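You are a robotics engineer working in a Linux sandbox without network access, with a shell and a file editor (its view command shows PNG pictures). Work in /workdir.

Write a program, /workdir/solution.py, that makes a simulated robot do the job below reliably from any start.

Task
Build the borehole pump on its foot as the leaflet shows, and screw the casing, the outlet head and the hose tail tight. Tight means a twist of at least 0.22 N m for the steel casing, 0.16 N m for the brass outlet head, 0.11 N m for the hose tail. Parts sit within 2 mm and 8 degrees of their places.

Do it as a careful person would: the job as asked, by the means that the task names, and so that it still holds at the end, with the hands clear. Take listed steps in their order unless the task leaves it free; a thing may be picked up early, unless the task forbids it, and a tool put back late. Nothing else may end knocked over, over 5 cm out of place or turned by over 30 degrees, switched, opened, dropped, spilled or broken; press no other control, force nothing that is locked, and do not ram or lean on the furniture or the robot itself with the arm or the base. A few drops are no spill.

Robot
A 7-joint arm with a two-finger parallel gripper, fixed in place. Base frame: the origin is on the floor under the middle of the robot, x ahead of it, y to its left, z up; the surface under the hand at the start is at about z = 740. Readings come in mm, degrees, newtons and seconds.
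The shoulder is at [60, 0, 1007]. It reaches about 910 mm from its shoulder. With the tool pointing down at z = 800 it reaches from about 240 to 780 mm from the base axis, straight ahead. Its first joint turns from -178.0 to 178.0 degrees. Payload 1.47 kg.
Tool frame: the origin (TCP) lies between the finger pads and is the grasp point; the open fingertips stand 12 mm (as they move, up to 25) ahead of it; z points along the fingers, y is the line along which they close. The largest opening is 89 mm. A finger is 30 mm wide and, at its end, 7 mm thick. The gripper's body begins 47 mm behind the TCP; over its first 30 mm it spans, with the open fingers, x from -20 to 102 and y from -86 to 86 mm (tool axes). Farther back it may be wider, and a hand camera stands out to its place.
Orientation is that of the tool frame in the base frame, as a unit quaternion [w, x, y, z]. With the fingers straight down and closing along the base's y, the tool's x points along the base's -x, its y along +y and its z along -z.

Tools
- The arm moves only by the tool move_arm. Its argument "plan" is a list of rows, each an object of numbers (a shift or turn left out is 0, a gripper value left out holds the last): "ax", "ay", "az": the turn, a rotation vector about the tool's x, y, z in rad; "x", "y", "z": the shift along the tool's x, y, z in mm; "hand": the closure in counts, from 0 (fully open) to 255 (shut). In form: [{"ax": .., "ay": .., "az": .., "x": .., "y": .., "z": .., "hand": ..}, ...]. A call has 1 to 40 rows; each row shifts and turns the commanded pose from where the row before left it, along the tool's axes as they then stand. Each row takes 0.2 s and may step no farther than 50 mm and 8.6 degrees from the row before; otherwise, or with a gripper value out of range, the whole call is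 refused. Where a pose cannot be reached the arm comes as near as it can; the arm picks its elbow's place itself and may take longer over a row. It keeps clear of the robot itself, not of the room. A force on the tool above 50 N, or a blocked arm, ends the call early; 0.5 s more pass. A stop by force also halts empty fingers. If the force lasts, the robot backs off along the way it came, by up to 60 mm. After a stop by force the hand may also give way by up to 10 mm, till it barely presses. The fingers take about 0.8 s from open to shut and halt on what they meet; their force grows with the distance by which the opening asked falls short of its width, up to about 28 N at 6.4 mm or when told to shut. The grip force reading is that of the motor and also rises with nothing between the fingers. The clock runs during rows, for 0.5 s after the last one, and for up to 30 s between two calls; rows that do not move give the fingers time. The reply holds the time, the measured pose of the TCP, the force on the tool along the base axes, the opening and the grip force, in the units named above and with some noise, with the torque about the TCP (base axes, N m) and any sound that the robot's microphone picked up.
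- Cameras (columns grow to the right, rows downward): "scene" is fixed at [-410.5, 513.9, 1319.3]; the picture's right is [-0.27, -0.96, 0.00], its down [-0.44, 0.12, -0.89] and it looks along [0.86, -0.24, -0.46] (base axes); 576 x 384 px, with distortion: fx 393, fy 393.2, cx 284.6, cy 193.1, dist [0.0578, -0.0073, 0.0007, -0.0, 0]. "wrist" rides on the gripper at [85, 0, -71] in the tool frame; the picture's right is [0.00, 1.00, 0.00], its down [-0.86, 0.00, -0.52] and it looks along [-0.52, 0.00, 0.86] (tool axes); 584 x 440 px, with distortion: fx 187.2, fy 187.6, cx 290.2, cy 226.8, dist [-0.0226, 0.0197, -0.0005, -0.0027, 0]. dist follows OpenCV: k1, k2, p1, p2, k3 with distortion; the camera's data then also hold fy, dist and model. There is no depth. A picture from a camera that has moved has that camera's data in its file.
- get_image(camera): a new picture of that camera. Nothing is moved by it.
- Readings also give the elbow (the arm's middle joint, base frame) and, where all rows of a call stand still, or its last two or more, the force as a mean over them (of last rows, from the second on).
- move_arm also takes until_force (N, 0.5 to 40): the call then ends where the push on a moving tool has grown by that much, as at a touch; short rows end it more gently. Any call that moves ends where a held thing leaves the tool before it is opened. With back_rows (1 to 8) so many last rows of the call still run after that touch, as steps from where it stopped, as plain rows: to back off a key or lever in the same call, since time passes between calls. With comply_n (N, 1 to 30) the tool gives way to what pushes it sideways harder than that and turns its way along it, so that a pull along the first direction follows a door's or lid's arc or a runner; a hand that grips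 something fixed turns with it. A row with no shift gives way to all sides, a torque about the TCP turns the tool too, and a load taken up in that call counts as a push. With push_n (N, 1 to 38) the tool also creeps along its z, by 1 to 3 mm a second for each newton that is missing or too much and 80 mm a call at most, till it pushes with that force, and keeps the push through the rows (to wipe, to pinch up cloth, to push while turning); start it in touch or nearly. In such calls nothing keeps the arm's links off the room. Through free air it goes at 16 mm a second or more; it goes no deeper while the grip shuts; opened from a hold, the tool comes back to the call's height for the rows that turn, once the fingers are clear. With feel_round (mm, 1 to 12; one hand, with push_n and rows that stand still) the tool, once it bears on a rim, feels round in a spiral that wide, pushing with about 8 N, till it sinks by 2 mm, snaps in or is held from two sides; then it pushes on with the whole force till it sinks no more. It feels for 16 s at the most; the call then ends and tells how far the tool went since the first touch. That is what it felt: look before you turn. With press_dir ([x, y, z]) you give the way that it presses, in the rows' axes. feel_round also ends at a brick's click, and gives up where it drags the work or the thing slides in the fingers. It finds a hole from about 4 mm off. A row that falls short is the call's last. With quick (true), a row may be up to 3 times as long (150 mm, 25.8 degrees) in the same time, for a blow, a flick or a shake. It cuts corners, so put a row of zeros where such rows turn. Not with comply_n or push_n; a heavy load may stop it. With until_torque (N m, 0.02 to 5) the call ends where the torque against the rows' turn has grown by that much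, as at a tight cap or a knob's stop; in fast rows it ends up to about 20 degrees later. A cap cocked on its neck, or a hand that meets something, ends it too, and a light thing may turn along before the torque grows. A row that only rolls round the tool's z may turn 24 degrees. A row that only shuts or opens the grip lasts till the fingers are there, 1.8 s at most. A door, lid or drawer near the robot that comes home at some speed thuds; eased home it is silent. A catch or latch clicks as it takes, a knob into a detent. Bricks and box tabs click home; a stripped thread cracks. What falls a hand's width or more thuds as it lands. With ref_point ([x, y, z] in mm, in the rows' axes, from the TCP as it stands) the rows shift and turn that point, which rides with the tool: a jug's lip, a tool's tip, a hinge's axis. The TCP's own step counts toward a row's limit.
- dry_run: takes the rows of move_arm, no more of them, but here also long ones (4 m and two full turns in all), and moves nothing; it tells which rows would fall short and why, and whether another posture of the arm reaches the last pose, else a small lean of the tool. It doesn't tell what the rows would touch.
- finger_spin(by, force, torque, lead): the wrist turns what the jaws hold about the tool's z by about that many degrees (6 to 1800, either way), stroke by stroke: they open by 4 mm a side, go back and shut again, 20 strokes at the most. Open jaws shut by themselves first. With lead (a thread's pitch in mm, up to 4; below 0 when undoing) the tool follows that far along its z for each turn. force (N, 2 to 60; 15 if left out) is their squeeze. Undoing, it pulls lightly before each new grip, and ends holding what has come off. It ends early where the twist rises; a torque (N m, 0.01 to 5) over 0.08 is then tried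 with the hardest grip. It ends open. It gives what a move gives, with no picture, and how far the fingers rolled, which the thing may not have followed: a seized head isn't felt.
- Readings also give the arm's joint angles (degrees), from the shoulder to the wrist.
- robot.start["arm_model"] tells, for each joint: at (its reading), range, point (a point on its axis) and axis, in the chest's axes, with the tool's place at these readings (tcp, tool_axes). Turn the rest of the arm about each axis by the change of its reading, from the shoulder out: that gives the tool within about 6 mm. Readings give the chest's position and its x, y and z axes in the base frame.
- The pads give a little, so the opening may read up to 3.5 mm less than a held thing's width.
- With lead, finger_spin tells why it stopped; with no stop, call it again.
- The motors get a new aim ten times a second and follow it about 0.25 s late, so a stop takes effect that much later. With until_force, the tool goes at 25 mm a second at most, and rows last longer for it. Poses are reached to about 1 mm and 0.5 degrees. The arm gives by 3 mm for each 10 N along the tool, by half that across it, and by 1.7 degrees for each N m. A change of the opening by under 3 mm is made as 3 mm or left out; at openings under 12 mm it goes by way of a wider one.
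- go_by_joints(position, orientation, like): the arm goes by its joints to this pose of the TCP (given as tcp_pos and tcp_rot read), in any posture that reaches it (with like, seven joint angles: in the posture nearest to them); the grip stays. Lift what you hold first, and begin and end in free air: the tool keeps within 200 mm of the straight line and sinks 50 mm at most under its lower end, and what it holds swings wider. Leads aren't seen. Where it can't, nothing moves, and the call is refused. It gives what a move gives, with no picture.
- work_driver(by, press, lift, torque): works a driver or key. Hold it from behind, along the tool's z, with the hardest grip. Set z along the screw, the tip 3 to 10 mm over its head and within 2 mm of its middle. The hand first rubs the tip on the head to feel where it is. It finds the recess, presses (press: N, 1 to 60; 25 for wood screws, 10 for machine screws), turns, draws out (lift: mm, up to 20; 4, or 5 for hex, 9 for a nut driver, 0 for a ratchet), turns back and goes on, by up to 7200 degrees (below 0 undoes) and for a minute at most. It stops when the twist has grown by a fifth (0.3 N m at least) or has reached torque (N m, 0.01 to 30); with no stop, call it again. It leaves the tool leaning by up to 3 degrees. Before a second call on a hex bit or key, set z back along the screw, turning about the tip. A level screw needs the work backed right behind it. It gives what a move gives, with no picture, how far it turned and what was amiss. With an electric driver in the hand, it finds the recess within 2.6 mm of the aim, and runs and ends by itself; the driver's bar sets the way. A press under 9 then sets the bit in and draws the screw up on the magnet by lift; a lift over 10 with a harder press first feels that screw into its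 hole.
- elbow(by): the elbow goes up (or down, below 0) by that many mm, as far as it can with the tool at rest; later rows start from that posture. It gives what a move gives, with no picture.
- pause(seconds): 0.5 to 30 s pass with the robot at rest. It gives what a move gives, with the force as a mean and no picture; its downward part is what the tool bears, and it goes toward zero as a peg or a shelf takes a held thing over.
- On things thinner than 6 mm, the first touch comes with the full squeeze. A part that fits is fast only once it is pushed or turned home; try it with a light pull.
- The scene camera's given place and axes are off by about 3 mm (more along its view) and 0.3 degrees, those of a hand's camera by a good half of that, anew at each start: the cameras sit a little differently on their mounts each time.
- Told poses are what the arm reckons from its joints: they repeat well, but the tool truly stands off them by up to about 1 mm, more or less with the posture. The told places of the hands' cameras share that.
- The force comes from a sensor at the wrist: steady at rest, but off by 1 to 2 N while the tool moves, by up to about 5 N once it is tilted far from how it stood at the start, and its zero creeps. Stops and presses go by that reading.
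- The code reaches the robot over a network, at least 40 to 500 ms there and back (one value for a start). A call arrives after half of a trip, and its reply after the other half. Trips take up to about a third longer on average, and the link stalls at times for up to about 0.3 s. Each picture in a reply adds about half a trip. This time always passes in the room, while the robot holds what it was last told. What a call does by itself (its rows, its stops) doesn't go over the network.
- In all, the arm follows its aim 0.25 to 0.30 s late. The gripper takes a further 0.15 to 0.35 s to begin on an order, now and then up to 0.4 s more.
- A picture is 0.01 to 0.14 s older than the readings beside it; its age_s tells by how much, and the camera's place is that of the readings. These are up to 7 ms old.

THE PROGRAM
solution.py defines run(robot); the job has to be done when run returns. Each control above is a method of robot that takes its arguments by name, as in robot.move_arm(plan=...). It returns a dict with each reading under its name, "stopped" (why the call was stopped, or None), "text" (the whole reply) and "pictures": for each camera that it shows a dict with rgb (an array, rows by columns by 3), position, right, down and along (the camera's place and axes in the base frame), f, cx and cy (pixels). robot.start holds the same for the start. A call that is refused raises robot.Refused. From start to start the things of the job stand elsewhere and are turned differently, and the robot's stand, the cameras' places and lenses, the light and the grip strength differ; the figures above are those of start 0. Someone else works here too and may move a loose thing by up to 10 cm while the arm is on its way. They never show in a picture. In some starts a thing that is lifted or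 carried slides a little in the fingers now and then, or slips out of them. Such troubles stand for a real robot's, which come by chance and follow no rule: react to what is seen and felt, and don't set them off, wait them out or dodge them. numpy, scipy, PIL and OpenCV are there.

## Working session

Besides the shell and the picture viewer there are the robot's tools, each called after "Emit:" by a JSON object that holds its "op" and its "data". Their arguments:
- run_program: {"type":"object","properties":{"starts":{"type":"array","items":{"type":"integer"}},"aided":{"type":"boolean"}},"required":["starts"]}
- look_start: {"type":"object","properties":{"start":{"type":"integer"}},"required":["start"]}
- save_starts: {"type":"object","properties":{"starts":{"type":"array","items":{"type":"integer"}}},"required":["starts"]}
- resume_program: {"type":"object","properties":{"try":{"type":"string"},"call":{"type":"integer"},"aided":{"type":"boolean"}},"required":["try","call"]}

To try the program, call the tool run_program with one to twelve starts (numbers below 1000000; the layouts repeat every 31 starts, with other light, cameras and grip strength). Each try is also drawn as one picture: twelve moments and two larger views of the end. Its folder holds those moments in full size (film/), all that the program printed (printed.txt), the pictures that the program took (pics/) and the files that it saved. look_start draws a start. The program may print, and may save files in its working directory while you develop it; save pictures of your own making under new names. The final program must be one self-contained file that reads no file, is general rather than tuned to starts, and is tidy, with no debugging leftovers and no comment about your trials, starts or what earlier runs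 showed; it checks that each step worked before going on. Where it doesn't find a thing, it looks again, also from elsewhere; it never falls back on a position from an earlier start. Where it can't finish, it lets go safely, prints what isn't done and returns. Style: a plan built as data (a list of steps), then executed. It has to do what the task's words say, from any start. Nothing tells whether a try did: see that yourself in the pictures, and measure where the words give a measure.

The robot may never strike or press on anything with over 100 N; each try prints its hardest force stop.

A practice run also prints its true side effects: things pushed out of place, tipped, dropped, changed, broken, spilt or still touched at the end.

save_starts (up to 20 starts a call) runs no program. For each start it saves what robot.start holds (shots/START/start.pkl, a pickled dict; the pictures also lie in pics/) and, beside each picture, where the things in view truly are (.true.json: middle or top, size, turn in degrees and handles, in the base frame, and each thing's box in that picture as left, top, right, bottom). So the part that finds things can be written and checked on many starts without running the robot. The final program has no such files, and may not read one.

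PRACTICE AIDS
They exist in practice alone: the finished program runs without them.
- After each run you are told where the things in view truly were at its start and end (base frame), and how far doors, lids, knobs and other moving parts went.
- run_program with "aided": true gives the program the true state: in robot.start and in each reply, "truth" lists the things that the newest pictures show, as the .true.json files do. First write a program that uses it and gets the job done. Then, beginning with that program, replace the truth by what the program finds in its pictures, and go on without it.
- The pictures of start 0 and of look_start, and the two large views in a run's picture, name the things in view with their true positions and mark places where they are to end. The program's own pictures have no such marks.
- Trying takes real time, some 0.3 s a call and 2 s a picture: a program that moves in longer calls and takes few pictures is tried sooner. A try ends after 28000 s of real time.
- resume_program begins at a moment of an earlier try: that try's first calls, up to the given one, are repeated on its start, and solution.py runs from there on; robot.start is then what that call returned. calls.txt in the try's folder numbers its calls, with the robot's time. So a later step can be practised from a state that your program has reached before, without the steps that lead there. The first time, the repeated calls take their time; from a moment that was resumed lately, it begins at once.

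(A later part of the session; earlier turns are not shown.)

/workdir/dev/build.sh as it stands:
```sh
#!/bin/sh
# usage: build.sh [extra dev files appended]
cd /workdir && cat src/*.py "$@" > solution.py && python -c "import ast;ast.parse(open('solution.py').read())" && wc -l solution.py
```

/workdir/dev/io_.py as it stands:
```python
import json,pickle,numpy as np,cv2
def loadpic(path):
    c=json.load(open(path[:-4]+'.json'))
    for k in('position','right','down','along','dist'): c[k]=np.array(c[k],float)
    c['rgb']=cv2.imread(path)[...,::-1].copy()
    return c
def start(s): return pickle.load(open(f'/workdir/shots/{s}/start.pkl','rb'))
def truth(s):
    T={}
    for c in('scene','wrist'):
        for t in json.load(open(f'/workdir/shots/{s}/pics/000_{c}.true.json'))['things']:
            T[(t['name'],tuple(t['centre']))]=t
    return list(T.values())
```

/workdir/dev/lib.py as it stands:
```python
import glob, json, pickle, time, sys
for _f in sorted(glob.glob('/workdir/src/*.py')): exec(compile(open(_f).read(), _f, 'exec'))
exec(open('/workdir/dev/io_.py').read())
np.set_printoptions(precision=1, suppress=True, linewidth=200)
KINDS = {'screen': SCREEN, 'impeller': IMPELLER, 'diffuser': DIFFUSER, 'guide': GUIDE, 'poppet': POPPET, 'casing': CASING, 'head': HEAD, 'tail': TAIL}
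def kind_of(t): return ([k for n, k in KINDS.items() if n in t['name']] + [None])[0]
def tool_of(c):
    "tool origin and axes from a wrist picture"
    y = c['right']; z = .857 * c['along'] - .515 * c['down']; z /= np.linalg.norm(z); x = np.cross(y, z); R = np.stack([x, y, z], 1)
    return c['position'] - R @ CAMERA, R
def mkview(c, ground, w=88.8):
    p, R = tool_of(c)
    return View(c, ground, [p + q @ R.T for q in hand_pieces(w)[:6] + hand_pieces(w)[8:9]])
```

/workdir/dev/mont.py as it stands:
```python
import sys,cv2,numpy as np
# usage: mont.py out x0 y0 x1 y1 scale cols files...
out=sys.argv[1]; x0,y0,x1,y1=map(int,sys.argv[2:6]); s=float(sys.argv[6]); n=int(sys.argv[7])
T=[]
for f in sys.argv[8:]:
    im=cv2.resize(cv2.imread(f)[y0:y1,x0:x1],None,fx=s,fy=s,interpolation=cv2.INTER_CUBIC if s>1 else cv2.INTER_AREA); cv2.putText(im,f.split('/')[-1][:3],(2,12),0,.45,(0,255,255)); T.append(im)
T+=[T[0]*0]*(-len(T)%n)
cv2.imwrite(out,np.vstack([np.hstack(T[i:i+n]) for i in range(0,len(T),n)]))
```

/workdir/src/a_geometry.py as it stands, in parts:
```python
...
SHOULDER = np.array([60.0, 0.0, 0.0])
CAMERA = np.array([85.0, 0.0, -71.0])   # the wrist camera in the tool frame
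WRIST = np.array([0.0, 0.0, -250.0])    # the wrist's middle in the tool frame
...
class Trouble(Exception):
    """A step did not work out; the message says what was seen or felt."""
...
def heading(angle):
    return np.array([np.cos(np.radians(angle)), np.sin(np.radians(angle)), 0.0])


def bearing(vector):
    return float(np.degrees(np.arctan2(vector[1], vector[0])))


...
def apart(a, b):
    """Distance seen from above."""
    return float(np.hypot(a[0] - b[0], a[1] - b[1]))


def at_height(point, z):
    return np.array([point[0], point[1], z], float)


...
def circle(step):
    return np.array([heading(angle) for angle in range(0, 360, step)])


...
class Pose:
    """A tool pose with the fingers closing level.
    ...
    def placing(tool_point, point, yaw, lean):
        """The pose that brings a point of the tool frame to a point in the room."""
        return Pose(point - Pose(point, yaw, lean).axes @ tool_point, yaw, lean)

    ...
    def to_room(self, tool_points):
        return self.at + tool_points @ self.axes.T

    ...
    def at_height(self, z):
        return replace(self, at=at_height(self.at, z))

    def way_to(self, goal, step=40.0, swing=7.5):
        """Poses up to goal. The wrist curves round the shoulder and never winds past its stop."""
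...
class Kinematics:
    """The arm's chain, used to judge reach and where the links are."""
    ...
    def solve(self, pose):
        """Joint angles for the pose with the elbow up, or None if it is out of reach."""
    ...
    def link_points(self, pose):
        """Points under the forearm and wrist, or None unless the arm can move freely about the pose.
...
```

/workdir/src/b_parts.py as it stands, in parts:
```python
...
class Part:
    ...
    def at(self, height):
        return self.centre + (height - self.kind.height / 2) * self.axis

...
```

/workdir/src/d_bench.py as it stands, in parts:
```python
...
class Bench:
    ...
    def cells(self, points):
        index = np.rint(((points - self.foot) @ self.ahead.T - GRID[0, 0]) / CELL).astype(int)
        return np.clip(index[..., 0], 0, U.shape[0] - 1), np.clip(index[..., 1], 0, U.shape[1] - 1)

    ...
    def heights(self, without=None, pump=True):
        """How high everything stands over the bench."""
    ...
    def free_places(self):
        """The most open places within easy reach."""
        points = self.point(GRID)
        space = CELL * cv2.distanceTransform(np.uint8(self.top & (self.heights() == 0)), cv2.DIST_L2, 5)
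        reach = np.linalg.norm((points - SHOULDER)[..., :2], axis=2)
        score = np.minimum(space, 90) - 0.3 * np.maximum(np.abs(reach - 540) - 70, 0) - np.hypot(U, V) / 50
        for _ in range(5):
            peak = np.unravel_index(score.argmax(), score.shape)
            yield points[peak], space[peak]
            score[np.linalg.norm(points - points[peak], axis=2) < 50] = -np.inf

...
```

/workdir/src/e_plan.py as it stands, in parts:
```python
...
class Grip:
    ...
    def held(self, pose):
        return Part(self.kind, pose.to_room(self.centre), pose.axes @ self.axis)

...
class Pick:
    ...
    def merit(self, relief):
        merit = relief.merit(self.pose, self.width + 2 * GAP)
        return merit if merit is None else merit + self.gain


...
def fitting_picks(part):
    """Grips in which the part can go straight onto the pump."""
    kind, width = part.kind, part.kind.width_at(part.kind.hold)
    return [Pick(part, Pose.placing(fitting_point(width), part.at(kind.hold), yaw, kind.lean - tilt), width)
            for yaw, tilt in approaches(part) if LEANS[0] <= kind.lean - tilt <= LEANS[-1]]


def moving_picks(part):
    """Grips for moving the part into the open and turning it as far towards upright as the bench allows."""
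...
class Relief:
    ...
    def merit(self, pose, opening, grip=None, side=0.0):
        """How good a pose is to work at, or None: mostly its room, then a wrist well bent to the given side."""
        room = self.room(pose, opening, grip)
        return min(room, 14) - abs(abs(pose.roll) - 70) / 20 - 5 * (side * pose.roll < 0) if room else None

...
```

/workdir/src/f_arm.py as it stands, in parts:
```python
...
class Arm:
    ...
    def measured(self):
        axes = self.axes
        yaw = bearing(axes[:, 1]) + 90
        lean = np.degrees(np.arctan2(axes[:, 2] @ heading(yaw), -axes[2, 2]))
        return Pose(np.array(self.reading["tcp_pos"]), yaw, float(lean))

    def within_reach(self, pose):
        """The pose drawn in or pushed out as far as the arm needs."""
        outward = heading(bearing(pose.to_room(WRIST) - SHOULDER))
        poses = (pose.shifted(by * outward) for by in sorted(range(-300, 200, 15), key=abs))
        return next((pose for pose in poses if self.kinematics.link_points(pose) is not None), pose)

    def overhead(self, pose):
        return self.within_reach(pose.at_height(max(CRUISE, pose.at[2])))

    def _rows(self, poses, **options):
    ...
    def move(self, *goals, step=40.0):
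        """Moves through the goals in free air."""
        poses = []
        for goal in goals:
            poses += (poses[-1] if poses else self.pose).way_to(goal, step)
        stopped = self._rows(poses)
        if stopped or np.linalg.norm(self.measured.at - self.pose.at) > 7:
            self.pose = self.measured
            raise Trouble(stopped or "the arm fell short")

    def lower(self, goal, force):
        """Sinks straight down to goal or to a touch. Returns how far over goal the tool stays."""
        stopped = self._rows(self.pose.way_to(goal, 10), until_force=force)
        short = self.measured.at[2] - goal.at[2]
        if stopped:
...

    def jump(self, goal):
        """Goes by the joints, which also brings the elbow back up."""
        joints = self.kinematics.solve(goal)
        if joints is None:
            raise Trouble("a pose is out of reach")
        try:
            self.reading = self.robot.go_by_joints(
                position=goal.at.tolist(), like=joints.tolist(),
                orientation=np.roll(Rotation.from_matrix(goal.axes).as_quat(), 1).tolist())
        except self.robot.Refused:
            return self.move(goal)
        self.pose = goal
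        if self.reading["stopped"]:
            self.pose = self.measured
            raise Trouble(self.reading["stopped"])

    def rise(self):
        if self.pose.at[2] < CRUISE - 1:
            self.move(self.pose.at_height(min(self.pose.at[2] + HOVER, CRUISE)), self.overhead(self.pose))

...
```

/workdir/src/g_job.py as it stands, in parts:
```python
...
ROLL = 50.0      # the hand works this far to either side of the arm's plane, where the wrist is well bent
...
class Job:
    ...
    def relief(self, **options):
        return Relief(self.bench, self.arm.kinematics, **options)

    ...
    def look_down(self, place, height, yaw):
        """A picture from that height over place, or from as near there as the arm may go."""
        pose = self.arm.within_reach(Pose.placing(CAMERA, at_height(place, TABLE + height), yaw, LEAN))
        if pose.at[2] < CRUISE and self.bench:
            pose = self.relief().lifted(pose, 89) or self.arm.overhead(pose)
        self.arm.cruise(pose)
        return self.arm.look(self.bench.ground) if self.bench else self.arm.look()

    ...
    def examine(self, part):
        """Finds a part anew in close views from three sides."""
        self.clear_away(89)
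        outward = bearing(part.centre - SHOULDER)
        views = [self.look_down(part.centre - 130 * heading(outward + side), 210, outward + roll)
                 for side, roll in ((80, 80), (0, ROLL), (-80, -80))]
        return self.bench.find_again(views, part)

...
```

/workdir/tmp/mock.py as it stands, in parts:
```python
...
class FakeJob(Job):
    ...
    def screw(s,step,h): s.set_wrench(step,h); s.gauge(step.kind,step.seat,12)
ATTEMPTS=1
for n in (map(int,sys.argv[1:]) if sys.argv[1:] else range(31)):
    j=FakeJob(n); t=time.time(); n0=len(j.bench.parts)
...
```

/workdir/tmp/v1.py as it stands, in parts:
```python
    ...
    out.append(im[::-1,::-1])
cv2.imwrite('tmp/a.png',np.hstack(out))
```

```bash
cd /workdir && sed -i 's/yield points\[peak\], space\[peak\]/yield points[peak]/' src/d_bench.py && cat > tmp/mock.sh <<'EOF'
export OMP_NUM_THREADS=1 OPENBLAS_NUM_THREADS=1
python tmp/mock.py $(seq 0 2 30) > tmp/m0.txt 2>&1 & python tmp/mock.py $(seq 1 2 29) > tmp/m1.txt 2>&1; wait; cat tmp/m0.txt tmp/m1.txt | cut -c1-420
EOF
sh tmp/mock.sh
```

```text
0 16 12s 
Trouble with the shaft guide: there is no way for the shaft guide
2 16 19s diffuser room 4 roll -81 lean 33>None; impeller room 2 roll -24 lean 33>None; outlet head room 22 roll -70 lean 33>33.0; diffuser room 8 roll 0 lean 57>57.0; high diffuser; shaft guide room 14 roll 65 lean -15>-15.0; high shaft guide; FAIL shaft guide
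4 16 12s hose tail room 2 roll 82 lean 45>None
Trouble with the casing: there is no way for the casing
6 16 13s intake screen room 14 roll 0 lean 33>None; high intake screen; impeller room 4 roll 48 lean 33>None; impeller room 2 roll -70 lean 33>None; diffuser room 4 roll 74 lean 33>None; high casing; FAIL casing
Trouble with the diffuser: the diffuser could not be made ready
8 16 34s impeller room 4 roll -36 lean 33>None; casing room 22 roll -62 lean 45>45.0; casing room 22 roll -67 lean 15>15.0; casing room 22 roll -65 lean 15>15.0; FAIL diffuser
10 16 14s impeller room 8 roll -22 lean 15>15.0; hose tail room 4 roll 67 lean 45>None
12 16 13s impeller room 2 roll -61 lean 33>None
14 16 12s impeller room 4 roll -71 lean 33>None; impeller room 4 roll 0 lean 33>None; high impeller
16 16 12s shaft guide room 14 roll 0 lean 45>None; high shaft guide
Trouble with the impeller: the impeller could not be made ready
Trouble with the impeller: the impeller could not be made ready
18 16 53s high diffuser; impeller room 4 roll -130 lean 33>None; poppet room 22 roll -72 lean 15>15.0; casing room 22 roll -65 lean 15>15.0; casing room 22 roll -66 lean 15>15.0; FAIL impeller; diffuser room 22 roll 24 lean 33>None; impeller room 8 roll -20 lean 0>0.0; hose tail room 14 roll -93 lean 15>15.0; hose tail room 22 roll -70 lean -33>57.0
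20 16 13s poppet room 8 roll -62 lean 0>56.743550441251216
Trouble with the impeller: the impeller could not be made ready
22 16 32s casing room 14 roll 55 lean 15>15.0; poppet room 14 roll -66 lean 15>15.0; hose tail room 8 roll -32 lean 45>45.0; hose tail room 22 roll 68 lean 15>15.0; hose tail room 22 roll -69 lean 15>15.0; FAIL impeller; uneasy impeller 4; shaft guide room 14 roll 0 lean 45>None; high shaft guide
Trouble with the diffuser: there is no way for the diffuser
24 16 14s high diffuser; impeller room 2 roll 84 lean 33>None; diffuser room 4 roll 121 lean 33>None; FAIL diffuser; casing room 22 roll 26 lean 57>57.0
26 16 12s impeller room 8 roll 0 lean 33>None; high impeller; impeller room 2 roll -95 lean 33>None
28 16 13s intake screen room 4 roll -102 lean 33>None; poppet room 8 roll 70 lean 0>0.0; diffuser room 4 roll 75 lean 33>None; hose tail room 4 roll 80 lean 45>None
30 16 12s impeller room 14 roll -12 lean 33>None
1 16 14s impeller room 4 roll -50 lean 33>None; hose tail room 8 roll 50 lean 0>0.0
3 16 11s impeller room 4 roll -61 lean 33>None
5 16 13s impeller room 2 roll 83 lean 33>None; diffuser room 4 roll 66 lean 33>None
7 16 14s 
9 16 17s diffuser room 14 roll 24 lean 33>None; impeller room 8 roll -44 lean 15>15.0; hose tail room 14 roll 0 lean 45>None; high hose tail
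Trouble with the diffuser: there is no way for the diffuser
11 16 12s diffuser room 4 roll -61 lean 33>None; impeller room 8 roll 0 lean 33>None; high impeller; diffuser room 2 roll 130 lean 33>None; high diffuser; FAIL diffuser; hose tail room 4 roll 69 lean 45>None
Trouble with the intake screen: the intake screen could not be made ready
13 16 31s hose tail room 8 roll 11 lean 15>15.0; impeller room 14 roll 70 lean 0>0.0; impeller room 14 roll -45 lean 15>15.0; impeller room 22 roll -65 lean 15>15.0; FAIL intake screen
15 16 15s impeller room 2 roll -112 lean 33>None; poppet room 2 roll -32 lean -33>12.0; poppet room 8 roll -60 lean -33>57.0
17 16 14s impeller room 8 roll 0 lean 33>None; high impeller; impeller room 4 roll 93 lean 33>None; impeller room 2 roll -70 lean 33>None; casing room 22 roll 0 lean 57>57.0; high casing
19 16 14s diffuser room 4 roll -9 lean -15>-15.0
21 16 14s intake screen room 4 roll -71 lean 33>None; impeller room 4 roll 130 lean 33>None; hose tail room 4 roll -52 lean 45>None
Trouble with the impeller: the impeller could not be made ready
23 16 35s impeller room 4 roll 50 lean 33>None; hose tail room 22 roll -67 lean 15>15.0; poppet room 22 roll -66 lean 15>15.0; FAIL impeller
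Trouble with the hose tail: the hand cannot get at the hose tail
25 16 13s diffuser room 2 roll 0 lean 33>None; high diffuser; FAIL hose tail
27 16 15s impeller room 4 roll -48 lean 33>None; diffuser room 4 roll -22 lean 15>15.0
29 16 14s impeller room 4 roll 71 lean 33>None; poppet room 4 roll -74 lean 45>None
```

```bash
cd /workdir && sed -i 's/^ATTEMPTS=1$/ATTEMPTS=1\nif __name__!="__main__": sys.argv=["",]; range31=[]\nelse: range31=range(31)/; s/if sys.argv\[1:\] else range(31))/if sys.argv[1:] else range31)/' tmp/mock.py && cat > tmp/why.py <<'EOF'
import sys; args=sys.argv[1:]; __name__='x'; exec(open('tmp/mock.py').read())
def draw(b):
    im=np.dstack([b.top*90,np.minimum(b.fixed,255),b.heights()*3]).clip(0,255).astype(np.uint8)[::-1,::-1].copy()
    for p in b.parts:
        i,j=b.cells(p.centre); cv2.putText(im,p.kind.name.split()[-1][:2],(int(im.shape[1]-j-8),int(im.shape[0]-i+4)),0,.4,(255,255,255))
    i,j=b.cells(SHOULDER); c=(int(im.shape[1]-j),int(im.shape[0]-i))
    for r in (150,200,250,300,350,400): cv2.circle(im,c,r,(90,90,90))
    return im[60:380,130:650]
out=[]
for n in map(int,args):
    j=FakeJob(n); b=j.bench; out.append(draw(b)); cv2.putText(out[-1],str(n),(3,15),0,.5,(0,0,0),2)
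    for p in b.parts:
        r=j.relief(without=p); ok=[k for k in fitting_picks(p) if k.merit(r) is not None]
        if len(ok)<2:
            kin=sum(j.arm.kinematics.link_points(k.pose) is not None for k in fitting_picks(p)); mv=[k for k in moving_picks(p) if k.merit(r) is not None]
            print(n,p.kind.name,(p.centre-b.foot)@b.ahead.T,'r %.0f'%apart(p.centre,SHOULDER),'fit',len(ok),'kin',kin,'mov',len(mv))
out+=[out[0]*0]*(-len(out)%3)
cv2.imwrite('tmp/a.png',np.vstack([np.hstack(out[i:i+3]) for i in range(0,len(out),3)]))
EOF
python tmp/why.py 2 6 8 18 22 24 11 13 23 25 10 19
```

```text
2 impeller [111.  265.2] r 761 fit 1 kin 11 mov 8
2 diffuser [ 142.1 -348.6] r 870 fit 0 kin 0 mov 0
2 shaft guide [  24.  -132.9] r 677 fit 0 kin 15 mov 34
6 impeller [173.8 255.4] r 756 fit 1 kin 11 mov 4
8 diffuser [ 79.9 -24.7] r 716 fit 0 kin 13 mov 0
18 impeller [-70.  133.6] r 414 fit 1 kin 25 mov 13
18 impeller [67.2 -7.8] r 552 fit 0 kin 23 mov 4
18 hose tail [-39.6 124.5] r 443 fit 0 kin 0 mov 0
22 impeller [158.4 206.5] r 688 fit 0 kin 15 mov 0
24 diffuser [ 61.5 -79.9] r 642 fit 1 kin 19 mov 36
24 casing [ 234.8 -270.1] r 882 fit 0 kin 0 mov 2
11 diffuser [ 22.6 -78.3] r 623 fit 1 kin 21 mov 9
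13 intake screen [196.2 211. ] r 745 fit 0 kin 13 mov 0
13 impeller [68.6 81.2] r 604 fit 1 kin 23 mov 28
23 impeller [-94. 363.] r 677 fit 0 kin 17 mov 0
25 hose tail [ 17.4 360.1] r 578 fit 0 kin 23 mov 0
10 impeller [103.5 271.3] r 718 fit 0 kin 13 mov 4
19 diffuser [ 78.5 -16.3] r 633 fit 0 kin 21 mov 17
```

View /workdir/tmp/a.png

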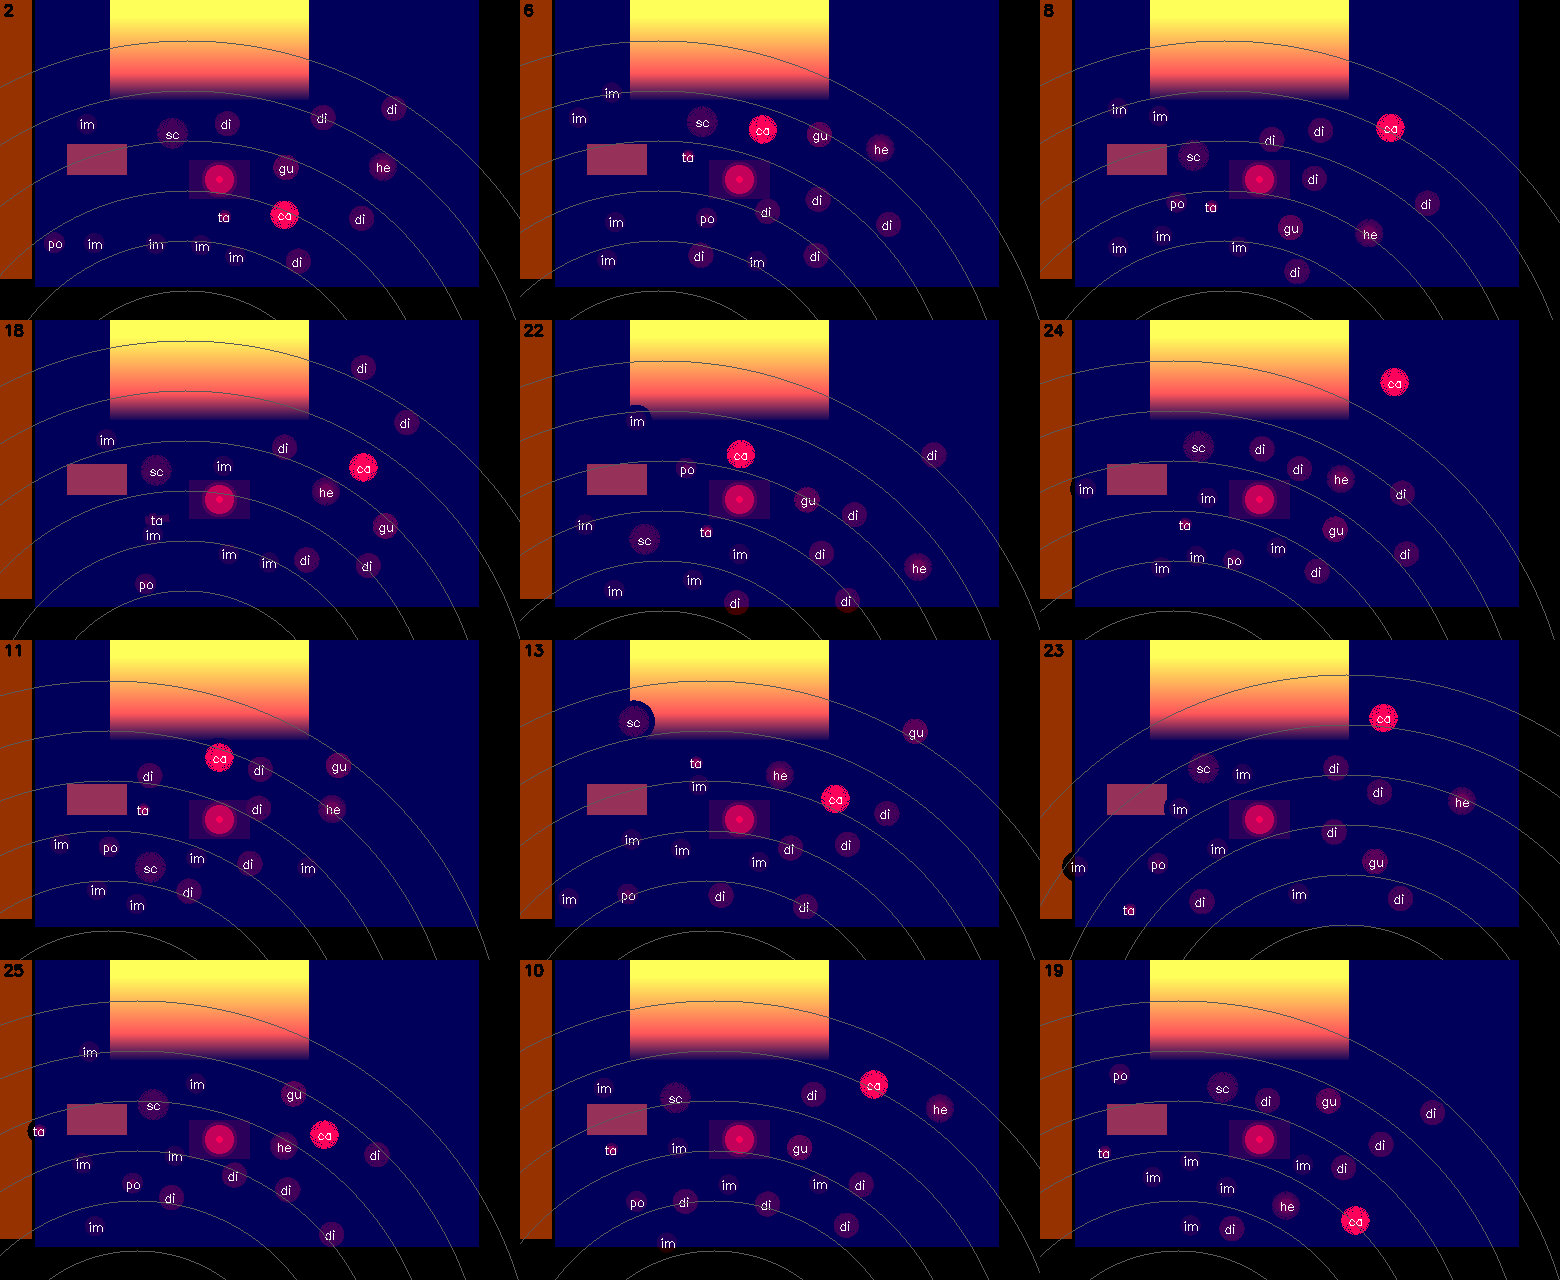

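```bash
cd /workdir && cat > dev/trace.py <<'EOF'


# ---- development trace
import pickle as _pickle, time as _time
_log = open('log.txt', 'a', buffering=1)
np.set_printoptions(precision=1, suppress=True, linewidth=200)
_calls = [0]
def _s(x):
    if isinstance(x, Part): return '%s%s t%.0f/%.0f' % (x.kind.name.split()[-1], x.centre, x.tilt, bearing(x.axis))
    if isinstance(x, Pose): return 'P%s y%.0f l%.1f r%.0f' % (x.at, x.yaw, x.lean, x.roll)
    if isinstance(x, Pick): return '%s %s >%s' % (_s(x.part), _s(x.pose), x.lean_after)
    if isinstance(x, Step): return '%s@%s' % (x.kind.name, x.seat)
    if isinstance(x, Kind): return x.name
    if isinstance(x, Grip): return 'G%s l%.1f' % (x.centre, x.lean)
    if isinstance(x, (float, np.floating)): return '%.2f' % x
    if isinstance(x, (tuple, list)): return '(' + ', '.join(map(_s, x)) + ')'
    if isinstance(x, (View, Job, Arm)) or callable(x): return '.'
    return str(x)
def _trace(owner, name, extra=lambda *a: '', pre=False):
    f = getattr(owner, name) if owner else globals()[name]
    def g(*a, **k):
        if pre: _log.write('%d > %s %s\n' % (_calls[0], name, _s([x for x in a if not isinstance(x, (Job, Arm))])))
        try: r = f(*a, **k)
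        except Exception as e:
            _log.write('%d   ! %s: %r\n' % (_calls[0], name, e)); raise
        if not pre: _log.write('%d   %s%s -> %s %s\n' % (_calls[0], name, _s([x for x in a if not isinstance(x, (Job, Arm, View))]), _s(r), extra(*a)))
        return r
    setattr(owner, name, g) if owner else globals().__setitem__(name, g)
def _near(job, p, d=30):
    return [(t['name'][-8:], t['centre'], t.get('yaw'), t.get('tilt')) for t in job.arm.robot.truth if np.linalg.norm(np.array(t['centre']) - p) < d]
def _save(job):
    _pickle.dump(dict(foot=job.bench.foot, facing=job.bench.facing, mount=job.arm.mount, top=np.packbits(job.bench.top), fixed=job.bench.fixed.astype(np.int16),
                      leaflet=job.bench.leaflet, parts=[(p.kind.name, p.centre, p.axis) for p in job.bench.parts]), open('bench%d.pkl' % _calls[0], 'wb'))
    return '%d parts %s' % (len(job.bench.parts), _s([p for p in job.bench.parts if not p.stands]))
for _n in ('fit', 'set_aside', 'recover', 'take_off', 'screw', 'carry'): _trace(Job, _n, pre=True)
_trace(Job, 'find_foot', lambda j: '%s %.2f %s' % (j.bench.foot, j.bench.facing, j.arm.mount))
_trace(Job, 'survey', _save)
for _n in ('examine', 'choose', 'gauge'): _trace(Job, _n)
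_trace(Job, 'close_on', lambda j, *a: 'o%.1f %s j%s' % (j.arm.opening, _s(j.grip), np.int32(j.arm.reading['joint angles'])))
_trace(Job, 'look_in_hand', lambda j: '%s j%s %s' % (_s(j.grip), np.int32(j.arm.reading['joint angles']), _near(j, j.grip.held(j.arm.pose).centre)))
for _n in ('lower', 'feel_down'): _trace(Arm, _n, lambda a, *r: 'd%s F%s' % (a.measured.at - a.pose.at, a.reading['force']))
for _n in ('spin', 'meets_twist'): _trace(Arm, _n, lambda a, *r: '%s T%s %s' % ([a.reading.get(k) for k in ('fingers rolled', 'strokes', 'stopped')], a.reading['wrist_torque'], _s(a.pose)))
for _n in ('fit_rims', 'hex_corner'): _trace(None, _n)
class _Robot:
    def __init__(self, robot): self._r, self.start, self.Refused, self.truth = robot, robot.start, robot.Refused, []
    def __getattr__(self, name):
        def f(**k):
            r = getattr(self._r, name)(**k); _calls[0] += 1
            self.truth = r.get('truth') or self.truth
            if r.get('stopped') and 'as much as' not in r['stopped']: _log.write('%d   STOP %s %s\n' % (_calls[0], name, r['stopped']))
            for key in r:
                if 'sound' in key or 'hear' in key: _log.write('%d   SOUND %s\n' % (_calls[0], r[key]))
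            return r
        return f
_run = run
def run(robot):
    t = _time.time(); _run(_Robot(robot)); print('calls', _calls[0], 'real %.0f s' % (_time.time() - t))
EOF
dev/build.sh dev/trace.py
```

```text
1485 solution.py
```

Emit:
{"op": "run_program", "data": {"starts": [0], "aided": true}}

```text
start 0: the program ran to its end; ended at 113 s after 59 calls; force stops 0; side effects: none; picture: runs/023_start0/film.png
truly, at the start (base frame, mm): blue intake screen middle [378.0, 616.0, 751.0], turned -134.0 degrees; cream impeller middle [202.0, 484.0, 746.0], turned 101.0 degrees; black diffuser middle [575.0, 221.0, 751.0], turned -35.0 degrees; cream impeller middle [284.0, 210.0, 746.0], turned 122.0 degrees; black diffuser middle [462.0, 57.0, 751.0], turned -15.0 degrees; cream impeller middle [136.0, 435.0, 746.0], turned -141.0 degrees; black diffuser middle [369.0, 134.0, 751.0], turned 161.0 degrees; cream impeller middle [323.0, 298.0, 746.0], turned 22.0 degrees; black diffuser middle [539.0, 123.0, 751.0], turned -67.0 degrees; cream impeller middle [410.0, 423.0, 746.0], turned -60.0 degrees; black diffuser middle [665.0, 210.0, 751.0], turned -48.0 degrees; green shaft guide middle [699.0, 143.0, 755.0], turned 118.0 degrees; red poppet middle [186.0, 332.0, 755.0], turned 1.0 degrees; steel casing middle [628.0, -3.0, 812.0], turned -3.0 degrees; brass outlet head middle [424.0, 194.0, 758.0], turned -146.0 degrees; hose tail middle [292.0, 351.0, 763.0], turned 134.0 degrees
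truly, at the end (base frame, mm): blue intake screen middle [378.0, 616.0, 751.0], turned -134.0 degrees; cream impeller middle [202.0, 484.0, 746.0], turned 101.0 degrees; black diffuser middle [575.0, 221.0, 751.0], turned -35.0 degrees; cream impeller middle [284.0, 210.0, 746.0], turned 122.0 degrees; black diffuser middle [462.0, 57.0, 751.0], turned -15.0 degrees; cream impeller middle [136.0, 435.0, 746.0], turned -141.0 degrees; black diffuser middle [369.0, 134.0, 751.0], turned 161.0 degrees; cream impeller middle [323.0, 298.0, 746.0], turned 22.0 degrees; black diffuser middle [539.0, 123.0, 751.0], turned -67.0 degrees; cream impeller middle [410.0, 423.0, 746.0], turned -60.0 degrees; black diffuser middle [665.0, 210.0, 751.0], turned -48.0 degrees; green shaft guide middle [699.0, 143.0, 755.0], turned 118.0 degrees; red poppet middle [186.0, 332.0, 755.0], turned 1.0 degrees; steel casing middle [628.0, -3.0, 812.0], turned -3.0 degrees; brass outlet head middle [424.0, 194.0, 758.0], turned -146.0 degrees; hose tail middle [292.0, 351.0, 763.0], turned 134.0 degrees
Stopped: the arm fell short. Not fitted: intake screen, impeller, diffuser, impeller, diffuser, impeller, diffuser, impeller, diffuser, impeller, diffuser, shaft guide, poppet, casing, outlet head, hose tail.
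calls 58 real 56 s
```

```bash
cd /workdir && cat runs/023_start0/log.txt; tail -12 runs/023_start0/calls.txt; ls runs/023_start0/pics | tr '\n' ' '
```

```text
3   fit_rims(disc[448. 294. 790.] t0/0, 10) -> (disc[444.  292.6 778.7] t0/0, 0.85) 
3   fit_rims(disc[479.3 257.1 747.5] t0/0, 5) -> (disc[480.3 256.5 743.9] t0/0, 0.88) 
3   fit_rims(disc[408.6 327.8 747.5] t0/0, 5) -> (disc[408.8 327.9 746.5] t0/0, 0.88) 
11   fit_rims(disc[409.1 327.6 747.5] t0/0, 6) -> (disc[410.  326.6 753.2] t0/0, 0.88) 
11   fit_rims(disc[479.8 256.9 747.5] t0/0, 6) -> (disc[481.  255.2 740. ] t0/0, 0.88) 
11   fit_rims(disc[444.5 292.3 912. ] t0/0, 6) -> (disc[445.3 291.4 906.6] t0/0, 0.88) 
11   fit_rims(disc[409.1 327.6 747.5] t0/0, 6) -> (disc[414.2 324.1 755.5] t0/0, 0.88) 
11   fit_rims(disc[479.8 256.9 747.5] t0/0, 6) -> (disc[484.7 253.5 743.6] t0/0, 0.88) 
11   fit_rims(disc[444.5 292.3 912. ] t0/0, 6) -> (disc[448.1 289.3 906.4] t0/0, 0.88) 
11   find_foot() -> None [445.8 289.2 740. ] 44.95 [ 0.4  1.8  0.8 -0.2  0.1 -0. ]
46   examine(poppet[187.8 330.7 755. ] t0/0) -> poppet[186.2 331.  755. ] t0/0 
57   ! examine: Trouble('the arm fell short')
57   ! survey: Trouble('the arm fell short')
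47 87.1 s move_arm
48 88.2 s move_arm
49 94.0 s go_by_joints
50 96.3 s move_arm
51 96.6 s get_image
52 99.2 s move_arm
53 101.2 s go_by_joints
54 103.4 s move_arm
55 103.7 s get_image
56 106.3 s move_arm
57 111.9 s move_arm
58 112.9 s move_arm
000_scene.json 000_scene.png 000_wrist.json 000_wrist.png 003_wrist.json 003_wrist.png 008_wrist.json 008_wrist.png 014_wrist.json 014_wrist.png 020_wrist.json 020_wrist.png 023_wrist.json 023_wrist.png 027_wrist.json 027_wrist.png 031_wrist.json 031_wrist.png 035_wrist.json 035_wrist.png 038_wrist.json 038_wrist.png 042_wrist.json 042_wrist.png 048_wrist.json 048_wrist.png 053_wrist.json 053_wrist.png 058_wrist.json 058_wrist.png 065_wrist.json 065_wrist.png 070_wrist.json 070_wrist.png 
```

```bash
cd /workdir && python - <<'EOF'
p='dev/trace.py'; s=open(p).read()
s=s.replace("""            r = getattr(self._r, name)(**k); _calls[0] += 1
""","""            _calls[0] += 1
            try: r = getattr(self._r, name)(**k)
            except self.Refused as e:
                _log.write('%d   REFUSED %s %s: %s\\n' % (_calls[0], name, k if name != 'move_arm' else '', e)); raise
            _full.write('%d %s %s\\n' % (_calls[0], name, r['text'][:900].replace('\\n', ' | ')))
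""").replace("_calls = [0]","_calls = [0]; _full = open('full.txt', 'a', buffering=1)")
s=s.replace("for _n in ('fit_rims', 'hex_corner'): _trace(None, _n)","""_fit = fit_rims
def fit_rims(view, part, *a, **k):
    r = _fit(view, part, *a, **k)
    if part.kind.name != 'disc': _log.write('%d   rims %s moved %s share %.2f tilt %.1f\\n' % (_calls[0], _s(part), r[0].centre - part.centre, r[1], r[0].tilt))
    return r
_trace(None, 'hex_corner')""")
open(p,'w').write(s)
EOF
cat > tmp/q.py <<'EOF'
exec(open('dev/lib.py').read())
K=Kinematics(start(0)); 
class A(Arm):
    def __init__(s): s.kinematics=K
a=A(); c=np.array([292,351,763.]); o=bearing(c-SHOULDER); P=[]
for side,roll in ((80,80),(0,50),(-80,-80)):
    p=a.within_reach(Pose.placing(CAMERA,at_height(c-130*heading(o+side),950),o+roll,33)); h=a.overhead(p); P.append(h); print(p.at,h.at,h.roll,K.solve(h),apart(h.to_room(WRIST),SHOULDER))
for p in P[1].way_to(P[2]): print(p.at,K.solve(p))
print(K.limits)
EOF
python tmp/q.py; tail -3 runs/023_start0/calls.txt; grep -n "go_by" runs/023_start0/calls.txt | tr '\n' ' '
```

```text
[410.  239.1 844.2] [ 410.   239.1 1095. ] 118.57914337669268 [  17.6   -1.     0.   100.3   28.7   97.2 -119.5] 471.84190576519916
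[257.6 222.1 844.2] [ 257.6  222.1 1095. ] 85.35168322921976 [ 22.8 -45.    0.  139.8  33.1  82.6 -87.4] 253.45733307411217
[142.8 415.7 844.2] [ 142.8  415.7 1095. ] -118.57914337669264 [ 95.5  -1.   -0.  100.3 -28.7  97.2 119.5] 471.84190576519893
[ 277.1  246.5 1095. ] [ 27.8 -42.4   0.  139.5  32.5  74.3 -78.5]
[ 295.1  269.9 1095. ] [ 32.6 -39.6   0.  138.9  31.1  66.3 -69.4]
[ 311.3  292.1 1095. ] [ 36.9 -36.7   0.  138.2  28.7  59.  -59.9]
[ 325.5  312.9 1095. ] [ 40.8 -33.8   0.  137.3  25.3  52.4 -49.6]
[ 337.3  332.2 1095. ] [ 44.3 -30.9   0.  136.2  20.6  46.7 -38.6]
[ 346.3  350.  1095. ] [ 47.2 -28.    0.  135.   14.7  42.3 -26.4]
[ 352.5  366.1 1095. ] [ 49.8 -25.3   0.  133.5   7.5  39.4 -13.2]
[ 355.4  380.3 1095. ] [ 52.2 -22.9   0.  131.7  -0.4  38.2   0.7]
[ 354.9  392.8 1095. ] [ 54.7 -20.7   0.  129.7  -8.5  38.7  14.8]
[ 350.8  403.4 1095. ] [ 57.5 -18.8   0.  127.4 -16.   41.   28.6]
[ 343.   412.1 1095. ] [ 60.7 -17.   -0.  124.9 -22.3  44.8  41.6]
[ 331.4  418.9 1095. ] [ 64.4 -15.3  -0.  122.3 -27.2  49.8  53.5]
[ 315.8  423.8 1095. ] [ 68.5 -13.6  -0.  119.6 -30.7  55.8  64.3]
[ 296.4  426.9 1095. ] [ 72.8 -11.8  -0.  116.9 -32.9  62.4  74.4]
[ 273.1  428.1 1095. ] [ 77.3 -10.   -0.  114.  -33.9  69.3  83.8]
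[ 245.9  427.5 1095. ] [ 81.9  -8.   -0.  110.9 -33.9  76.5  92.8]
[ 215.1  425.2 1095. ] [ 86.6  -5.9  -0.  107.5 -33.   83.8 101.6]
[ 180.6  421.3 1095. ] [ 91.1  -3.5  -0.  104.  -31.3  90.6 110.4]
[ 142.8  415.7 1095. ] [ 95.5  -1.   -0.  100.3 -28.7  97.2 119.5]
[[-175.  175.]
 [-116.  118.]
 [-175.  175.]
 [  -3.  181.]
 [-175.  175.]
 [ -95.  178.]
 [-175.  175.]]
56 106.3 s move_arm
57 111.9 s move_arm
58 112.9 s move_arm
1:1 2.3 s go_by_joints 5:5 6.8 s go_by_joints 9:9 15.2 s go_by_joints 14:14 25.0 s go_by_joints 17:17 28.4 s go_by_joints 20:20 32.4 s go_by_joints 23:23 40.4 s go_by_joints 26:26 44.5 s go_by_joints 29:29 49.5 s go_by_joints 32:32 53.9 s go_by_joints 36:36 64.8 s go_by_joints 40:40 71.3 s go_by_joints 44:44 81.8 s go_by_joints 49:49 94.0 s go_by_joints 53:53 101.2 s go_by_joints 
```

```bash
cd /workdir && python - <<'EOF'
p='src/f_arm.py'; s=open(p).read()
old=s[s.index('    def jump(self, goal):'):s.index('    def rise(self):')]
new='''    def jump(self, goal):
        """Goes by the joints, which also brings the elbow back up. A long swing is made in several hops."""
        way = self.pose.way_to(goal, step=100)
        for hop in np.array_split(way, len(way) // 14 + 1):
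            joints = self.kinematics.solve(hop[-1])
            if joints is None:
                raise Trouble("a pose is out of reach")
            try:
                self.reading = self.robot.go_by_joints(
                    position=hop[-1].at.tolist(), like=joints.tolist(),
                    orientation=np.roll(Rotation.from_matrix(hop[-1].axes).as_quat(), 1).tolist())
                self._arrive(hop[-1])
            except self.robot.Refused:
                self.move(hop[-1])

'''
s=s.replace(old,new)
s=s.replace('''        stopped = self._rows(poses)
        if stopped or np.linalg.norm(self.measured.at - self.pose.at) > 7:
            self.pose = self.measured
            raise Trouble(stopped or "the arm fell short")
''','''        self._rows(poses)
        self._arrive(poses[-1])

    def _arrive(self, goal):
        if self.reading["stopped"] or np.linalg.norm(self.measured.at - goal.at) > 7:
            self.pose = self.measured
            raise Trouble(self.reading["stopped"] or "the arm fell short")
        self.pose = goal
''')
open(p,'w').write(s)
p='src/g_job.py'; s=open(p).read()
s=s.replace('''        views = [self.look_down(part.centre - 130 * heading(outward + side), 210, outward + roll)
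                 for side, roll in ((80, 80), (0, ROLL), (-80, -80))]
''','''        sides = (80, 0, -80) if self.arm.pose.roll > 0 else (-80, 0, 80)
        views = [self.look_down(part.centre - 130 * heading(outward + side), 210,
                                outward + np.copysign(ROLL, side or sides[0])) for side in sides]
''')
open(p,'w').write(s)
EOF
dev/build.sh dev/trace.py
```

```text
1498 solution.py
```

Emit:
{"op": "run_program", "data": {"starts": [0], "aided": true}}

```text
start 0: the program ran to its end; ended at 125 s after 68 calls; force stops 0; side effects: none; picture: runs/024_start0/film.png
truly, at the start (base frame, mm): blue intake screen middle [378.0, 616.0, 751.0], turned -134.0 degrees; cream impeller middle [202.0, 484.0, 746.0], turned 101.0 degrees; black diffuser middle [575.0, 221.0, 751.0], turned -35.0 degrees; cream impeller middle [284.0, 210.0, 746.0], turned 122.0 degrees; black diffuser middle [462.0, 57.0, 751.0], turned -15.0 degrees; cream impeller middle [136.0, 435.0, 746.0], turned -141.0 degrees; black diffuser middle [369.0, 134.0, 751.0], turned 161.0 degrees; cream impeller middle [323.0, 298.0, 746.0], turned 22.0 degrees; black diffuser middle [539.0, 123.0, 751.0], turned -67.0 degrees; cream impeller middle [410.0, 423.0, 746.0], turned -60.0 degrees; black diffuser middle [665.0, 210.0, 751.0], turned -48.0 degrees; green shaft guide middle [699.0, 143.0, 755.0], turned 118.0 degrees; red poppet middle [186.0, 332.0, 755.0], turned 1.0 degrees; steel casing middle [628.0, -3.0, 812.0], turned -3.0 degrees; brass outlet head middle [424.0, 194.0, 758.0], turned -146.0 degrees; hose tail middle [292.0, 351.0, 763.0], turned 134.0 degrees
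truly, at the end (base frame, mm): blue intake screen middle [378.0, 616.0, 751.0], turned -134.0 degrees; cream impeller middle [202.0, 484.0, 746.0], turned 101.0 degrees; black diffuser middle [575.0, 221.0, 751.0], turned -35.0 degrees; cream impeller middle [284.0, 210.0, 746.0], turned 122.0 degrees; black diffuser middle [462.0, 57.0, 751.0], turned -15.0 degrees; cream impeller middle [136.0, 435.0, 746.0], turned -141.0 degrees; black diffuser middle [369.0, 134.0, 751.0], turned 161.0 degrees; cream impeller middle [323.0, 298.0, 746.0], turned 22.0 degrees; black diffuser middle [539.0, 123.0, 751.0], turned -67.0 degrees; cream impeller middle [410.0, 423.0, 746.0], turned -60.0 degrees; black diffuser middle [665.0, 210.0, 751.0], turned -48.0 degrees; green shaft guide middle [699.0, 143.0, 755.0], turned 118.0 degrees; red poppet middle [186.0, 332.0, 755.0], turned 1.0 degrees; steel casing middle [628.0, -3.0, 812.0], turned -3.0 degrees; brass outlet head middle [424.0, 194.0, 758.0], turned -146.0 degrees; hose tail middle [292.0, 351.0, 763.0], turned 134.0 degrees
Stopped: the arm fell short. Not fitted: intake screen, impeller, diffuser, impeller, diffuser, impeller, diffuser, impeller, diffuser, impeller, diffuser, shaft guide, poppet, casing, outlet head, hose tail.
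calls 68 real 63 s
```

```bash
cd /workdir && cat runs/024_start0/log.txt | cut -c1-500; tail -7 runs/024_start0/full.txt | cut -c1-700
```

```text
13   find_foot() -> None [445.8 289.1 740. ] 44.93 [ 0.4  1.9  0.5 -0.1  0.1 -0. ]
40   REFUSED go_by_joints {'position': [28.81387771306632, 344.9485927925634, 1095.0], 'like': [117.25692898907, -26.897750938781037, -0.0010166824731841612, 126.62361780542442, -32.70376356999721, 86.32208683761911, 102.22332967681122], 'orientation': [-0.04675063697616767, 0.9457408537815241, 0.15782750540164436, 0.2801412036270469]}: it found no way there; nothing moved
45   REFUSED go_by_joints {'position': [68.7005246774221, 278.8209975928422, 1095.0], 'like': [116.77076896637186, -42.64366956932521, -0.00044035536229457034, 137.16816686384902, -32.66252843938668, 90.44330671985023, 99.0064084422568], 'orientation': [-0.046750636976167624, 0.9457408537815241, 0.1578275054016442, 0.2801412036270469]}: it found no way there; nothing moved
53   examine(poppet[187.3 330.6 755. ] t0/0) -> poppet[186.3 330.9 755. ] t0/0 
66   ! examine: Trouble('the arm fell short')
66   ! survey: Trouble('the arm fell short')
62 get_image taken
63 move_arm t: 113.5 | tcp_pos: [144.6, 292.6, 1094.1] | tcp_rot: [-0.257, 0.405, 0.869, 0.12] | force: [0.1, -0.2, 0.1] | wrist_torque: [0.01, 0.0, -0.01] | opening: 88.8 | finger_force: 0.2 | joint angles: [50.6, -44.7, -0.6, 140.1, 32.4, 79.9, -84.3] | elbow: [-47.1, -130.9, 1252.2] | joints allow a turn about the tool's z of: [240.0, -180.0] | chest position: [-0.1, -0.1, 1007.2] | chest axes: [[1.0, 0.0, 0.0], [0.0, 1.0, 0.0], [0.0, 0.0, 1.0]]
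64 go_by_joints t: 116.3 | tcp_pos: [119.9, 461.5, 1094.5] | tcp_rot: [-0.181, 0.733, 0.618, 0.218] | force: [-0.1, -0.1, -0.4] | wrist_torque: [0.02, -0.01, -0.01] | opening: 88.8 | finger_force: 0.1 | joint angles: [83.1, -26.2, 0.1, 134.2, -2.8, 39.1, 4.5] | elbow: [50.1, -81.0, 1292.8] | chest position: [-0.1, -0.1, 1007.2] | chest axes: [[1.0, 0.0, 0.0], [0.0, 1.0, 0.0], [0.0, 0.0, 1.0]]
65 go_by_joints t: 119.1 | tcp_pos: [-22.5, 418.2, 1094.8] | tcp_rot: [-0.074, 0.926, 0.249, 0.272] | force: [0.0, 0.0, -0.1] | wrist_torque: [-0.01, -0.01, 0.0] | opening: 88.8 | finger_force: 0.0 | joint angles: [113.0, -14.9, 4.5, 117.4, -32.4, 77.7, 94.4] | elbow: [66.0, -24.0, 1304.0] | chest position: [-0.1, -0.1, 1007.2] | chest axes: [[1.0, 0.0, 0.0], [0.0, 1.0, 0.0], [0.0, 0.0, 1.0]]
66 move_arm t: 121.5 | tcp_pos: [-22.0, 417.7, 873.2] | tcp_rot: [-0.074, 0.926, 0.249, 0.273] | force: [-0.5, 0.5, 0.0] | wrist_torque: [-0.07, -0.07, -0.04] | opening: 88.8 | finger_force: 0.2 | joint angles: [113.9, -0.7, 0.4, 138.4, -45.8, 48.9, 117.3] | elbow: [39.9, 45.0, 1301.0] | out of reach, approached as far as the arm can: row 7 (row 7: the arm would meet the robot's body; short by 30.0 mm and 0.0 degrees) | joints allow a turn about the tool's z of: [50.0, -290.0] | chest position: [-0.1, -0.1, 1007.2] | chest axes: [[1.0, 0.0, 0.0], [0.0, 1.0, 0.0], [0.0, 0.0, 1.0]]
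67 move_arm t: 123.8 | tcp_pos: [-21.9, 417.5, 1095.6] | tcp_rot: [-0.073, 0.926, 0.249, 0.273] | force: [0.3, 0.2, -0.1] | wrist_torque: [-0.04, 0.03, -0.02] | opening: 88.8 | finger_force: 0.0 | joint angles: [115.9, -14.9, 2.0, 117.2, -33.0, 78.4, 94.8] | elbow: [69.0, -23.0, 1304.0] | joints allow a turn about the tool's z of: [80.0, -270.0] | chest position: [-0.1, -0.1, 1007.2] | chest axes: [[1.0, 0.0, 0.0], [0.0, 1.0, 0.0], [0.0, 0.0, 1.0]]
68 move_arm t: 124.9 | tcp_pos: [-22.0, 417.6, 1095.3] | tcp_rot: [-0.074, 0.926, 0.249, 0.273] | force: [-0.1, 0.2, -0.2] | mean force: [-0.12, 0.06, -0.27] | wrist_torque: [-0.03, -0.02, -0.01] | opening: 88.8 | finger_force: 0.0 | joint angles: [115.9, -14.8, 2.0, 117.2, -33.1, 78.4, 94.9] | elbow: [69.0, -23.0, 1304.0] | joints allow a turn about the tool's z of: [80.0, -270.0] | chest position: [-0.1, -0.1, 1007.2] | chest axes: [[1.0, 0.0, 0.0], [0.0, 1.0, 0.0], [0.0, 0.0, 1.0]]
```

```bash
cd /workdir && python - <<'EOF'
exec(open('dev/lib.py').read())
B=json.load(open('dev/bench.json'))
for s in range(31):
    st=start(s); print(s,np.int32(st['pictures']['scene']['position']),np.int32(st['tcp_pos']),np.int32(B[str(s)][0]),int(B[str(s)][1]),end=' | ' if s%2==0 else '\n')
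EOF
ls runs/024_start0/pics | grep png | tr '\n' ' '; python dev/mont.py tmp/a.png 0 0 584 440 0.85 3 $(ls runs/024_start0/pics/*wrist.png | sed -n '1p;5p;7p;8p;12p;13p')
```

```text
0 [-410  513 1319] [ 293  330 1196] [442 296] 45 | 1 [  37  762 1344] [ 298  117 1198] [517  47] 0
2 [-805  480 1210] [ 221  406 1155] [547 395] 45 | 3 [-251  684 1331] [ 370  127 1142] [472 329] 45
4 [-433  350 1301] [  20  358 1193] [451 290] 45 | 5 [ 600 -620 1266] [ 388  -49 1117] [514 287] 44
6 [ 632 -659 1187] [ 386  -57 1157] [586 287] 44 | 7 [-431  522 1338] [ 238  396 1164] [445 362] 45
8 [-222  841 1123] [  89  360 1170] [556 395] 45 | 9 [-384  387 1299] [ 392  229 1116] [481 326] 45
10 [-324  774 1132] [  75  454 1155] [514 365] 44 | 11 [ 676 -659 1239] [ 391   15 1181] [589 206] 44
12 [ 638 -562 1206] [ 320  -14 1189] [481 320] 44 | 13 [-458  620 1118] [ 349  304 1120] [490 326] 44
14 [ 544 -590 1256] [ 377  120 1121] [517 359] 45 | 15 [-761  688 1274] [ 393  214 1198] [412 386] 45
16 [ 883 -573 1146] [ 384  -15 1115] [478 260] 45 | 17 [1000 -475 1182] [ 378  266 1194] [520 353] 45
18 [ 708 -688 1149] [ 391  263 1127] [448 290] 45 | 19 [-327  497 1243] [ 319  -21 1202] [550 257] 45
20 [ 201  667 1239] [ 389  -39 1127] [ 517 -145] 0 | 21 [ 902 -467 1353] [ 132  482 1140] [550 326] 45
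22 [  639 -1081  1396] [ 108  366 1129] [544 263] 45 | 23 [-159 1228 1203] [ 397  -99 1145] [568 173] 0
24 [ 676 -659 1185] [ 373 -117 1143] [556 251] 45 | 25 [-302  490 1208] [ 471  250 1095] [553 251] 44
26 [-650  454 1453] [ 355  -36 1183] [517 290] 44 | 27 [ 311 -792 1251] [ 388  -67 1174] [571  77] 0
28 [ -53 -765 1326] [ 463  240 1123] [ 619 -112] 0 | 29 [ -30  468 1282] [ 290 -265 1166] [ 622 -109] 0
30 [-411  484 1121] [ 361  209 1107] [547 254] 44 | 000_scene.png 000_wrist.png 004_wrist.png 009_wrist.png 016_wrist.png 024_wrist.png 027_wrist.png 031_wrist.png 036_wrist.png 040_wrist.png 043_wrist.png 047_wrist.png 054_wrist.png 060_wrist.png 068_wrist.png 074_wrist.png 079_wrist.png 
```

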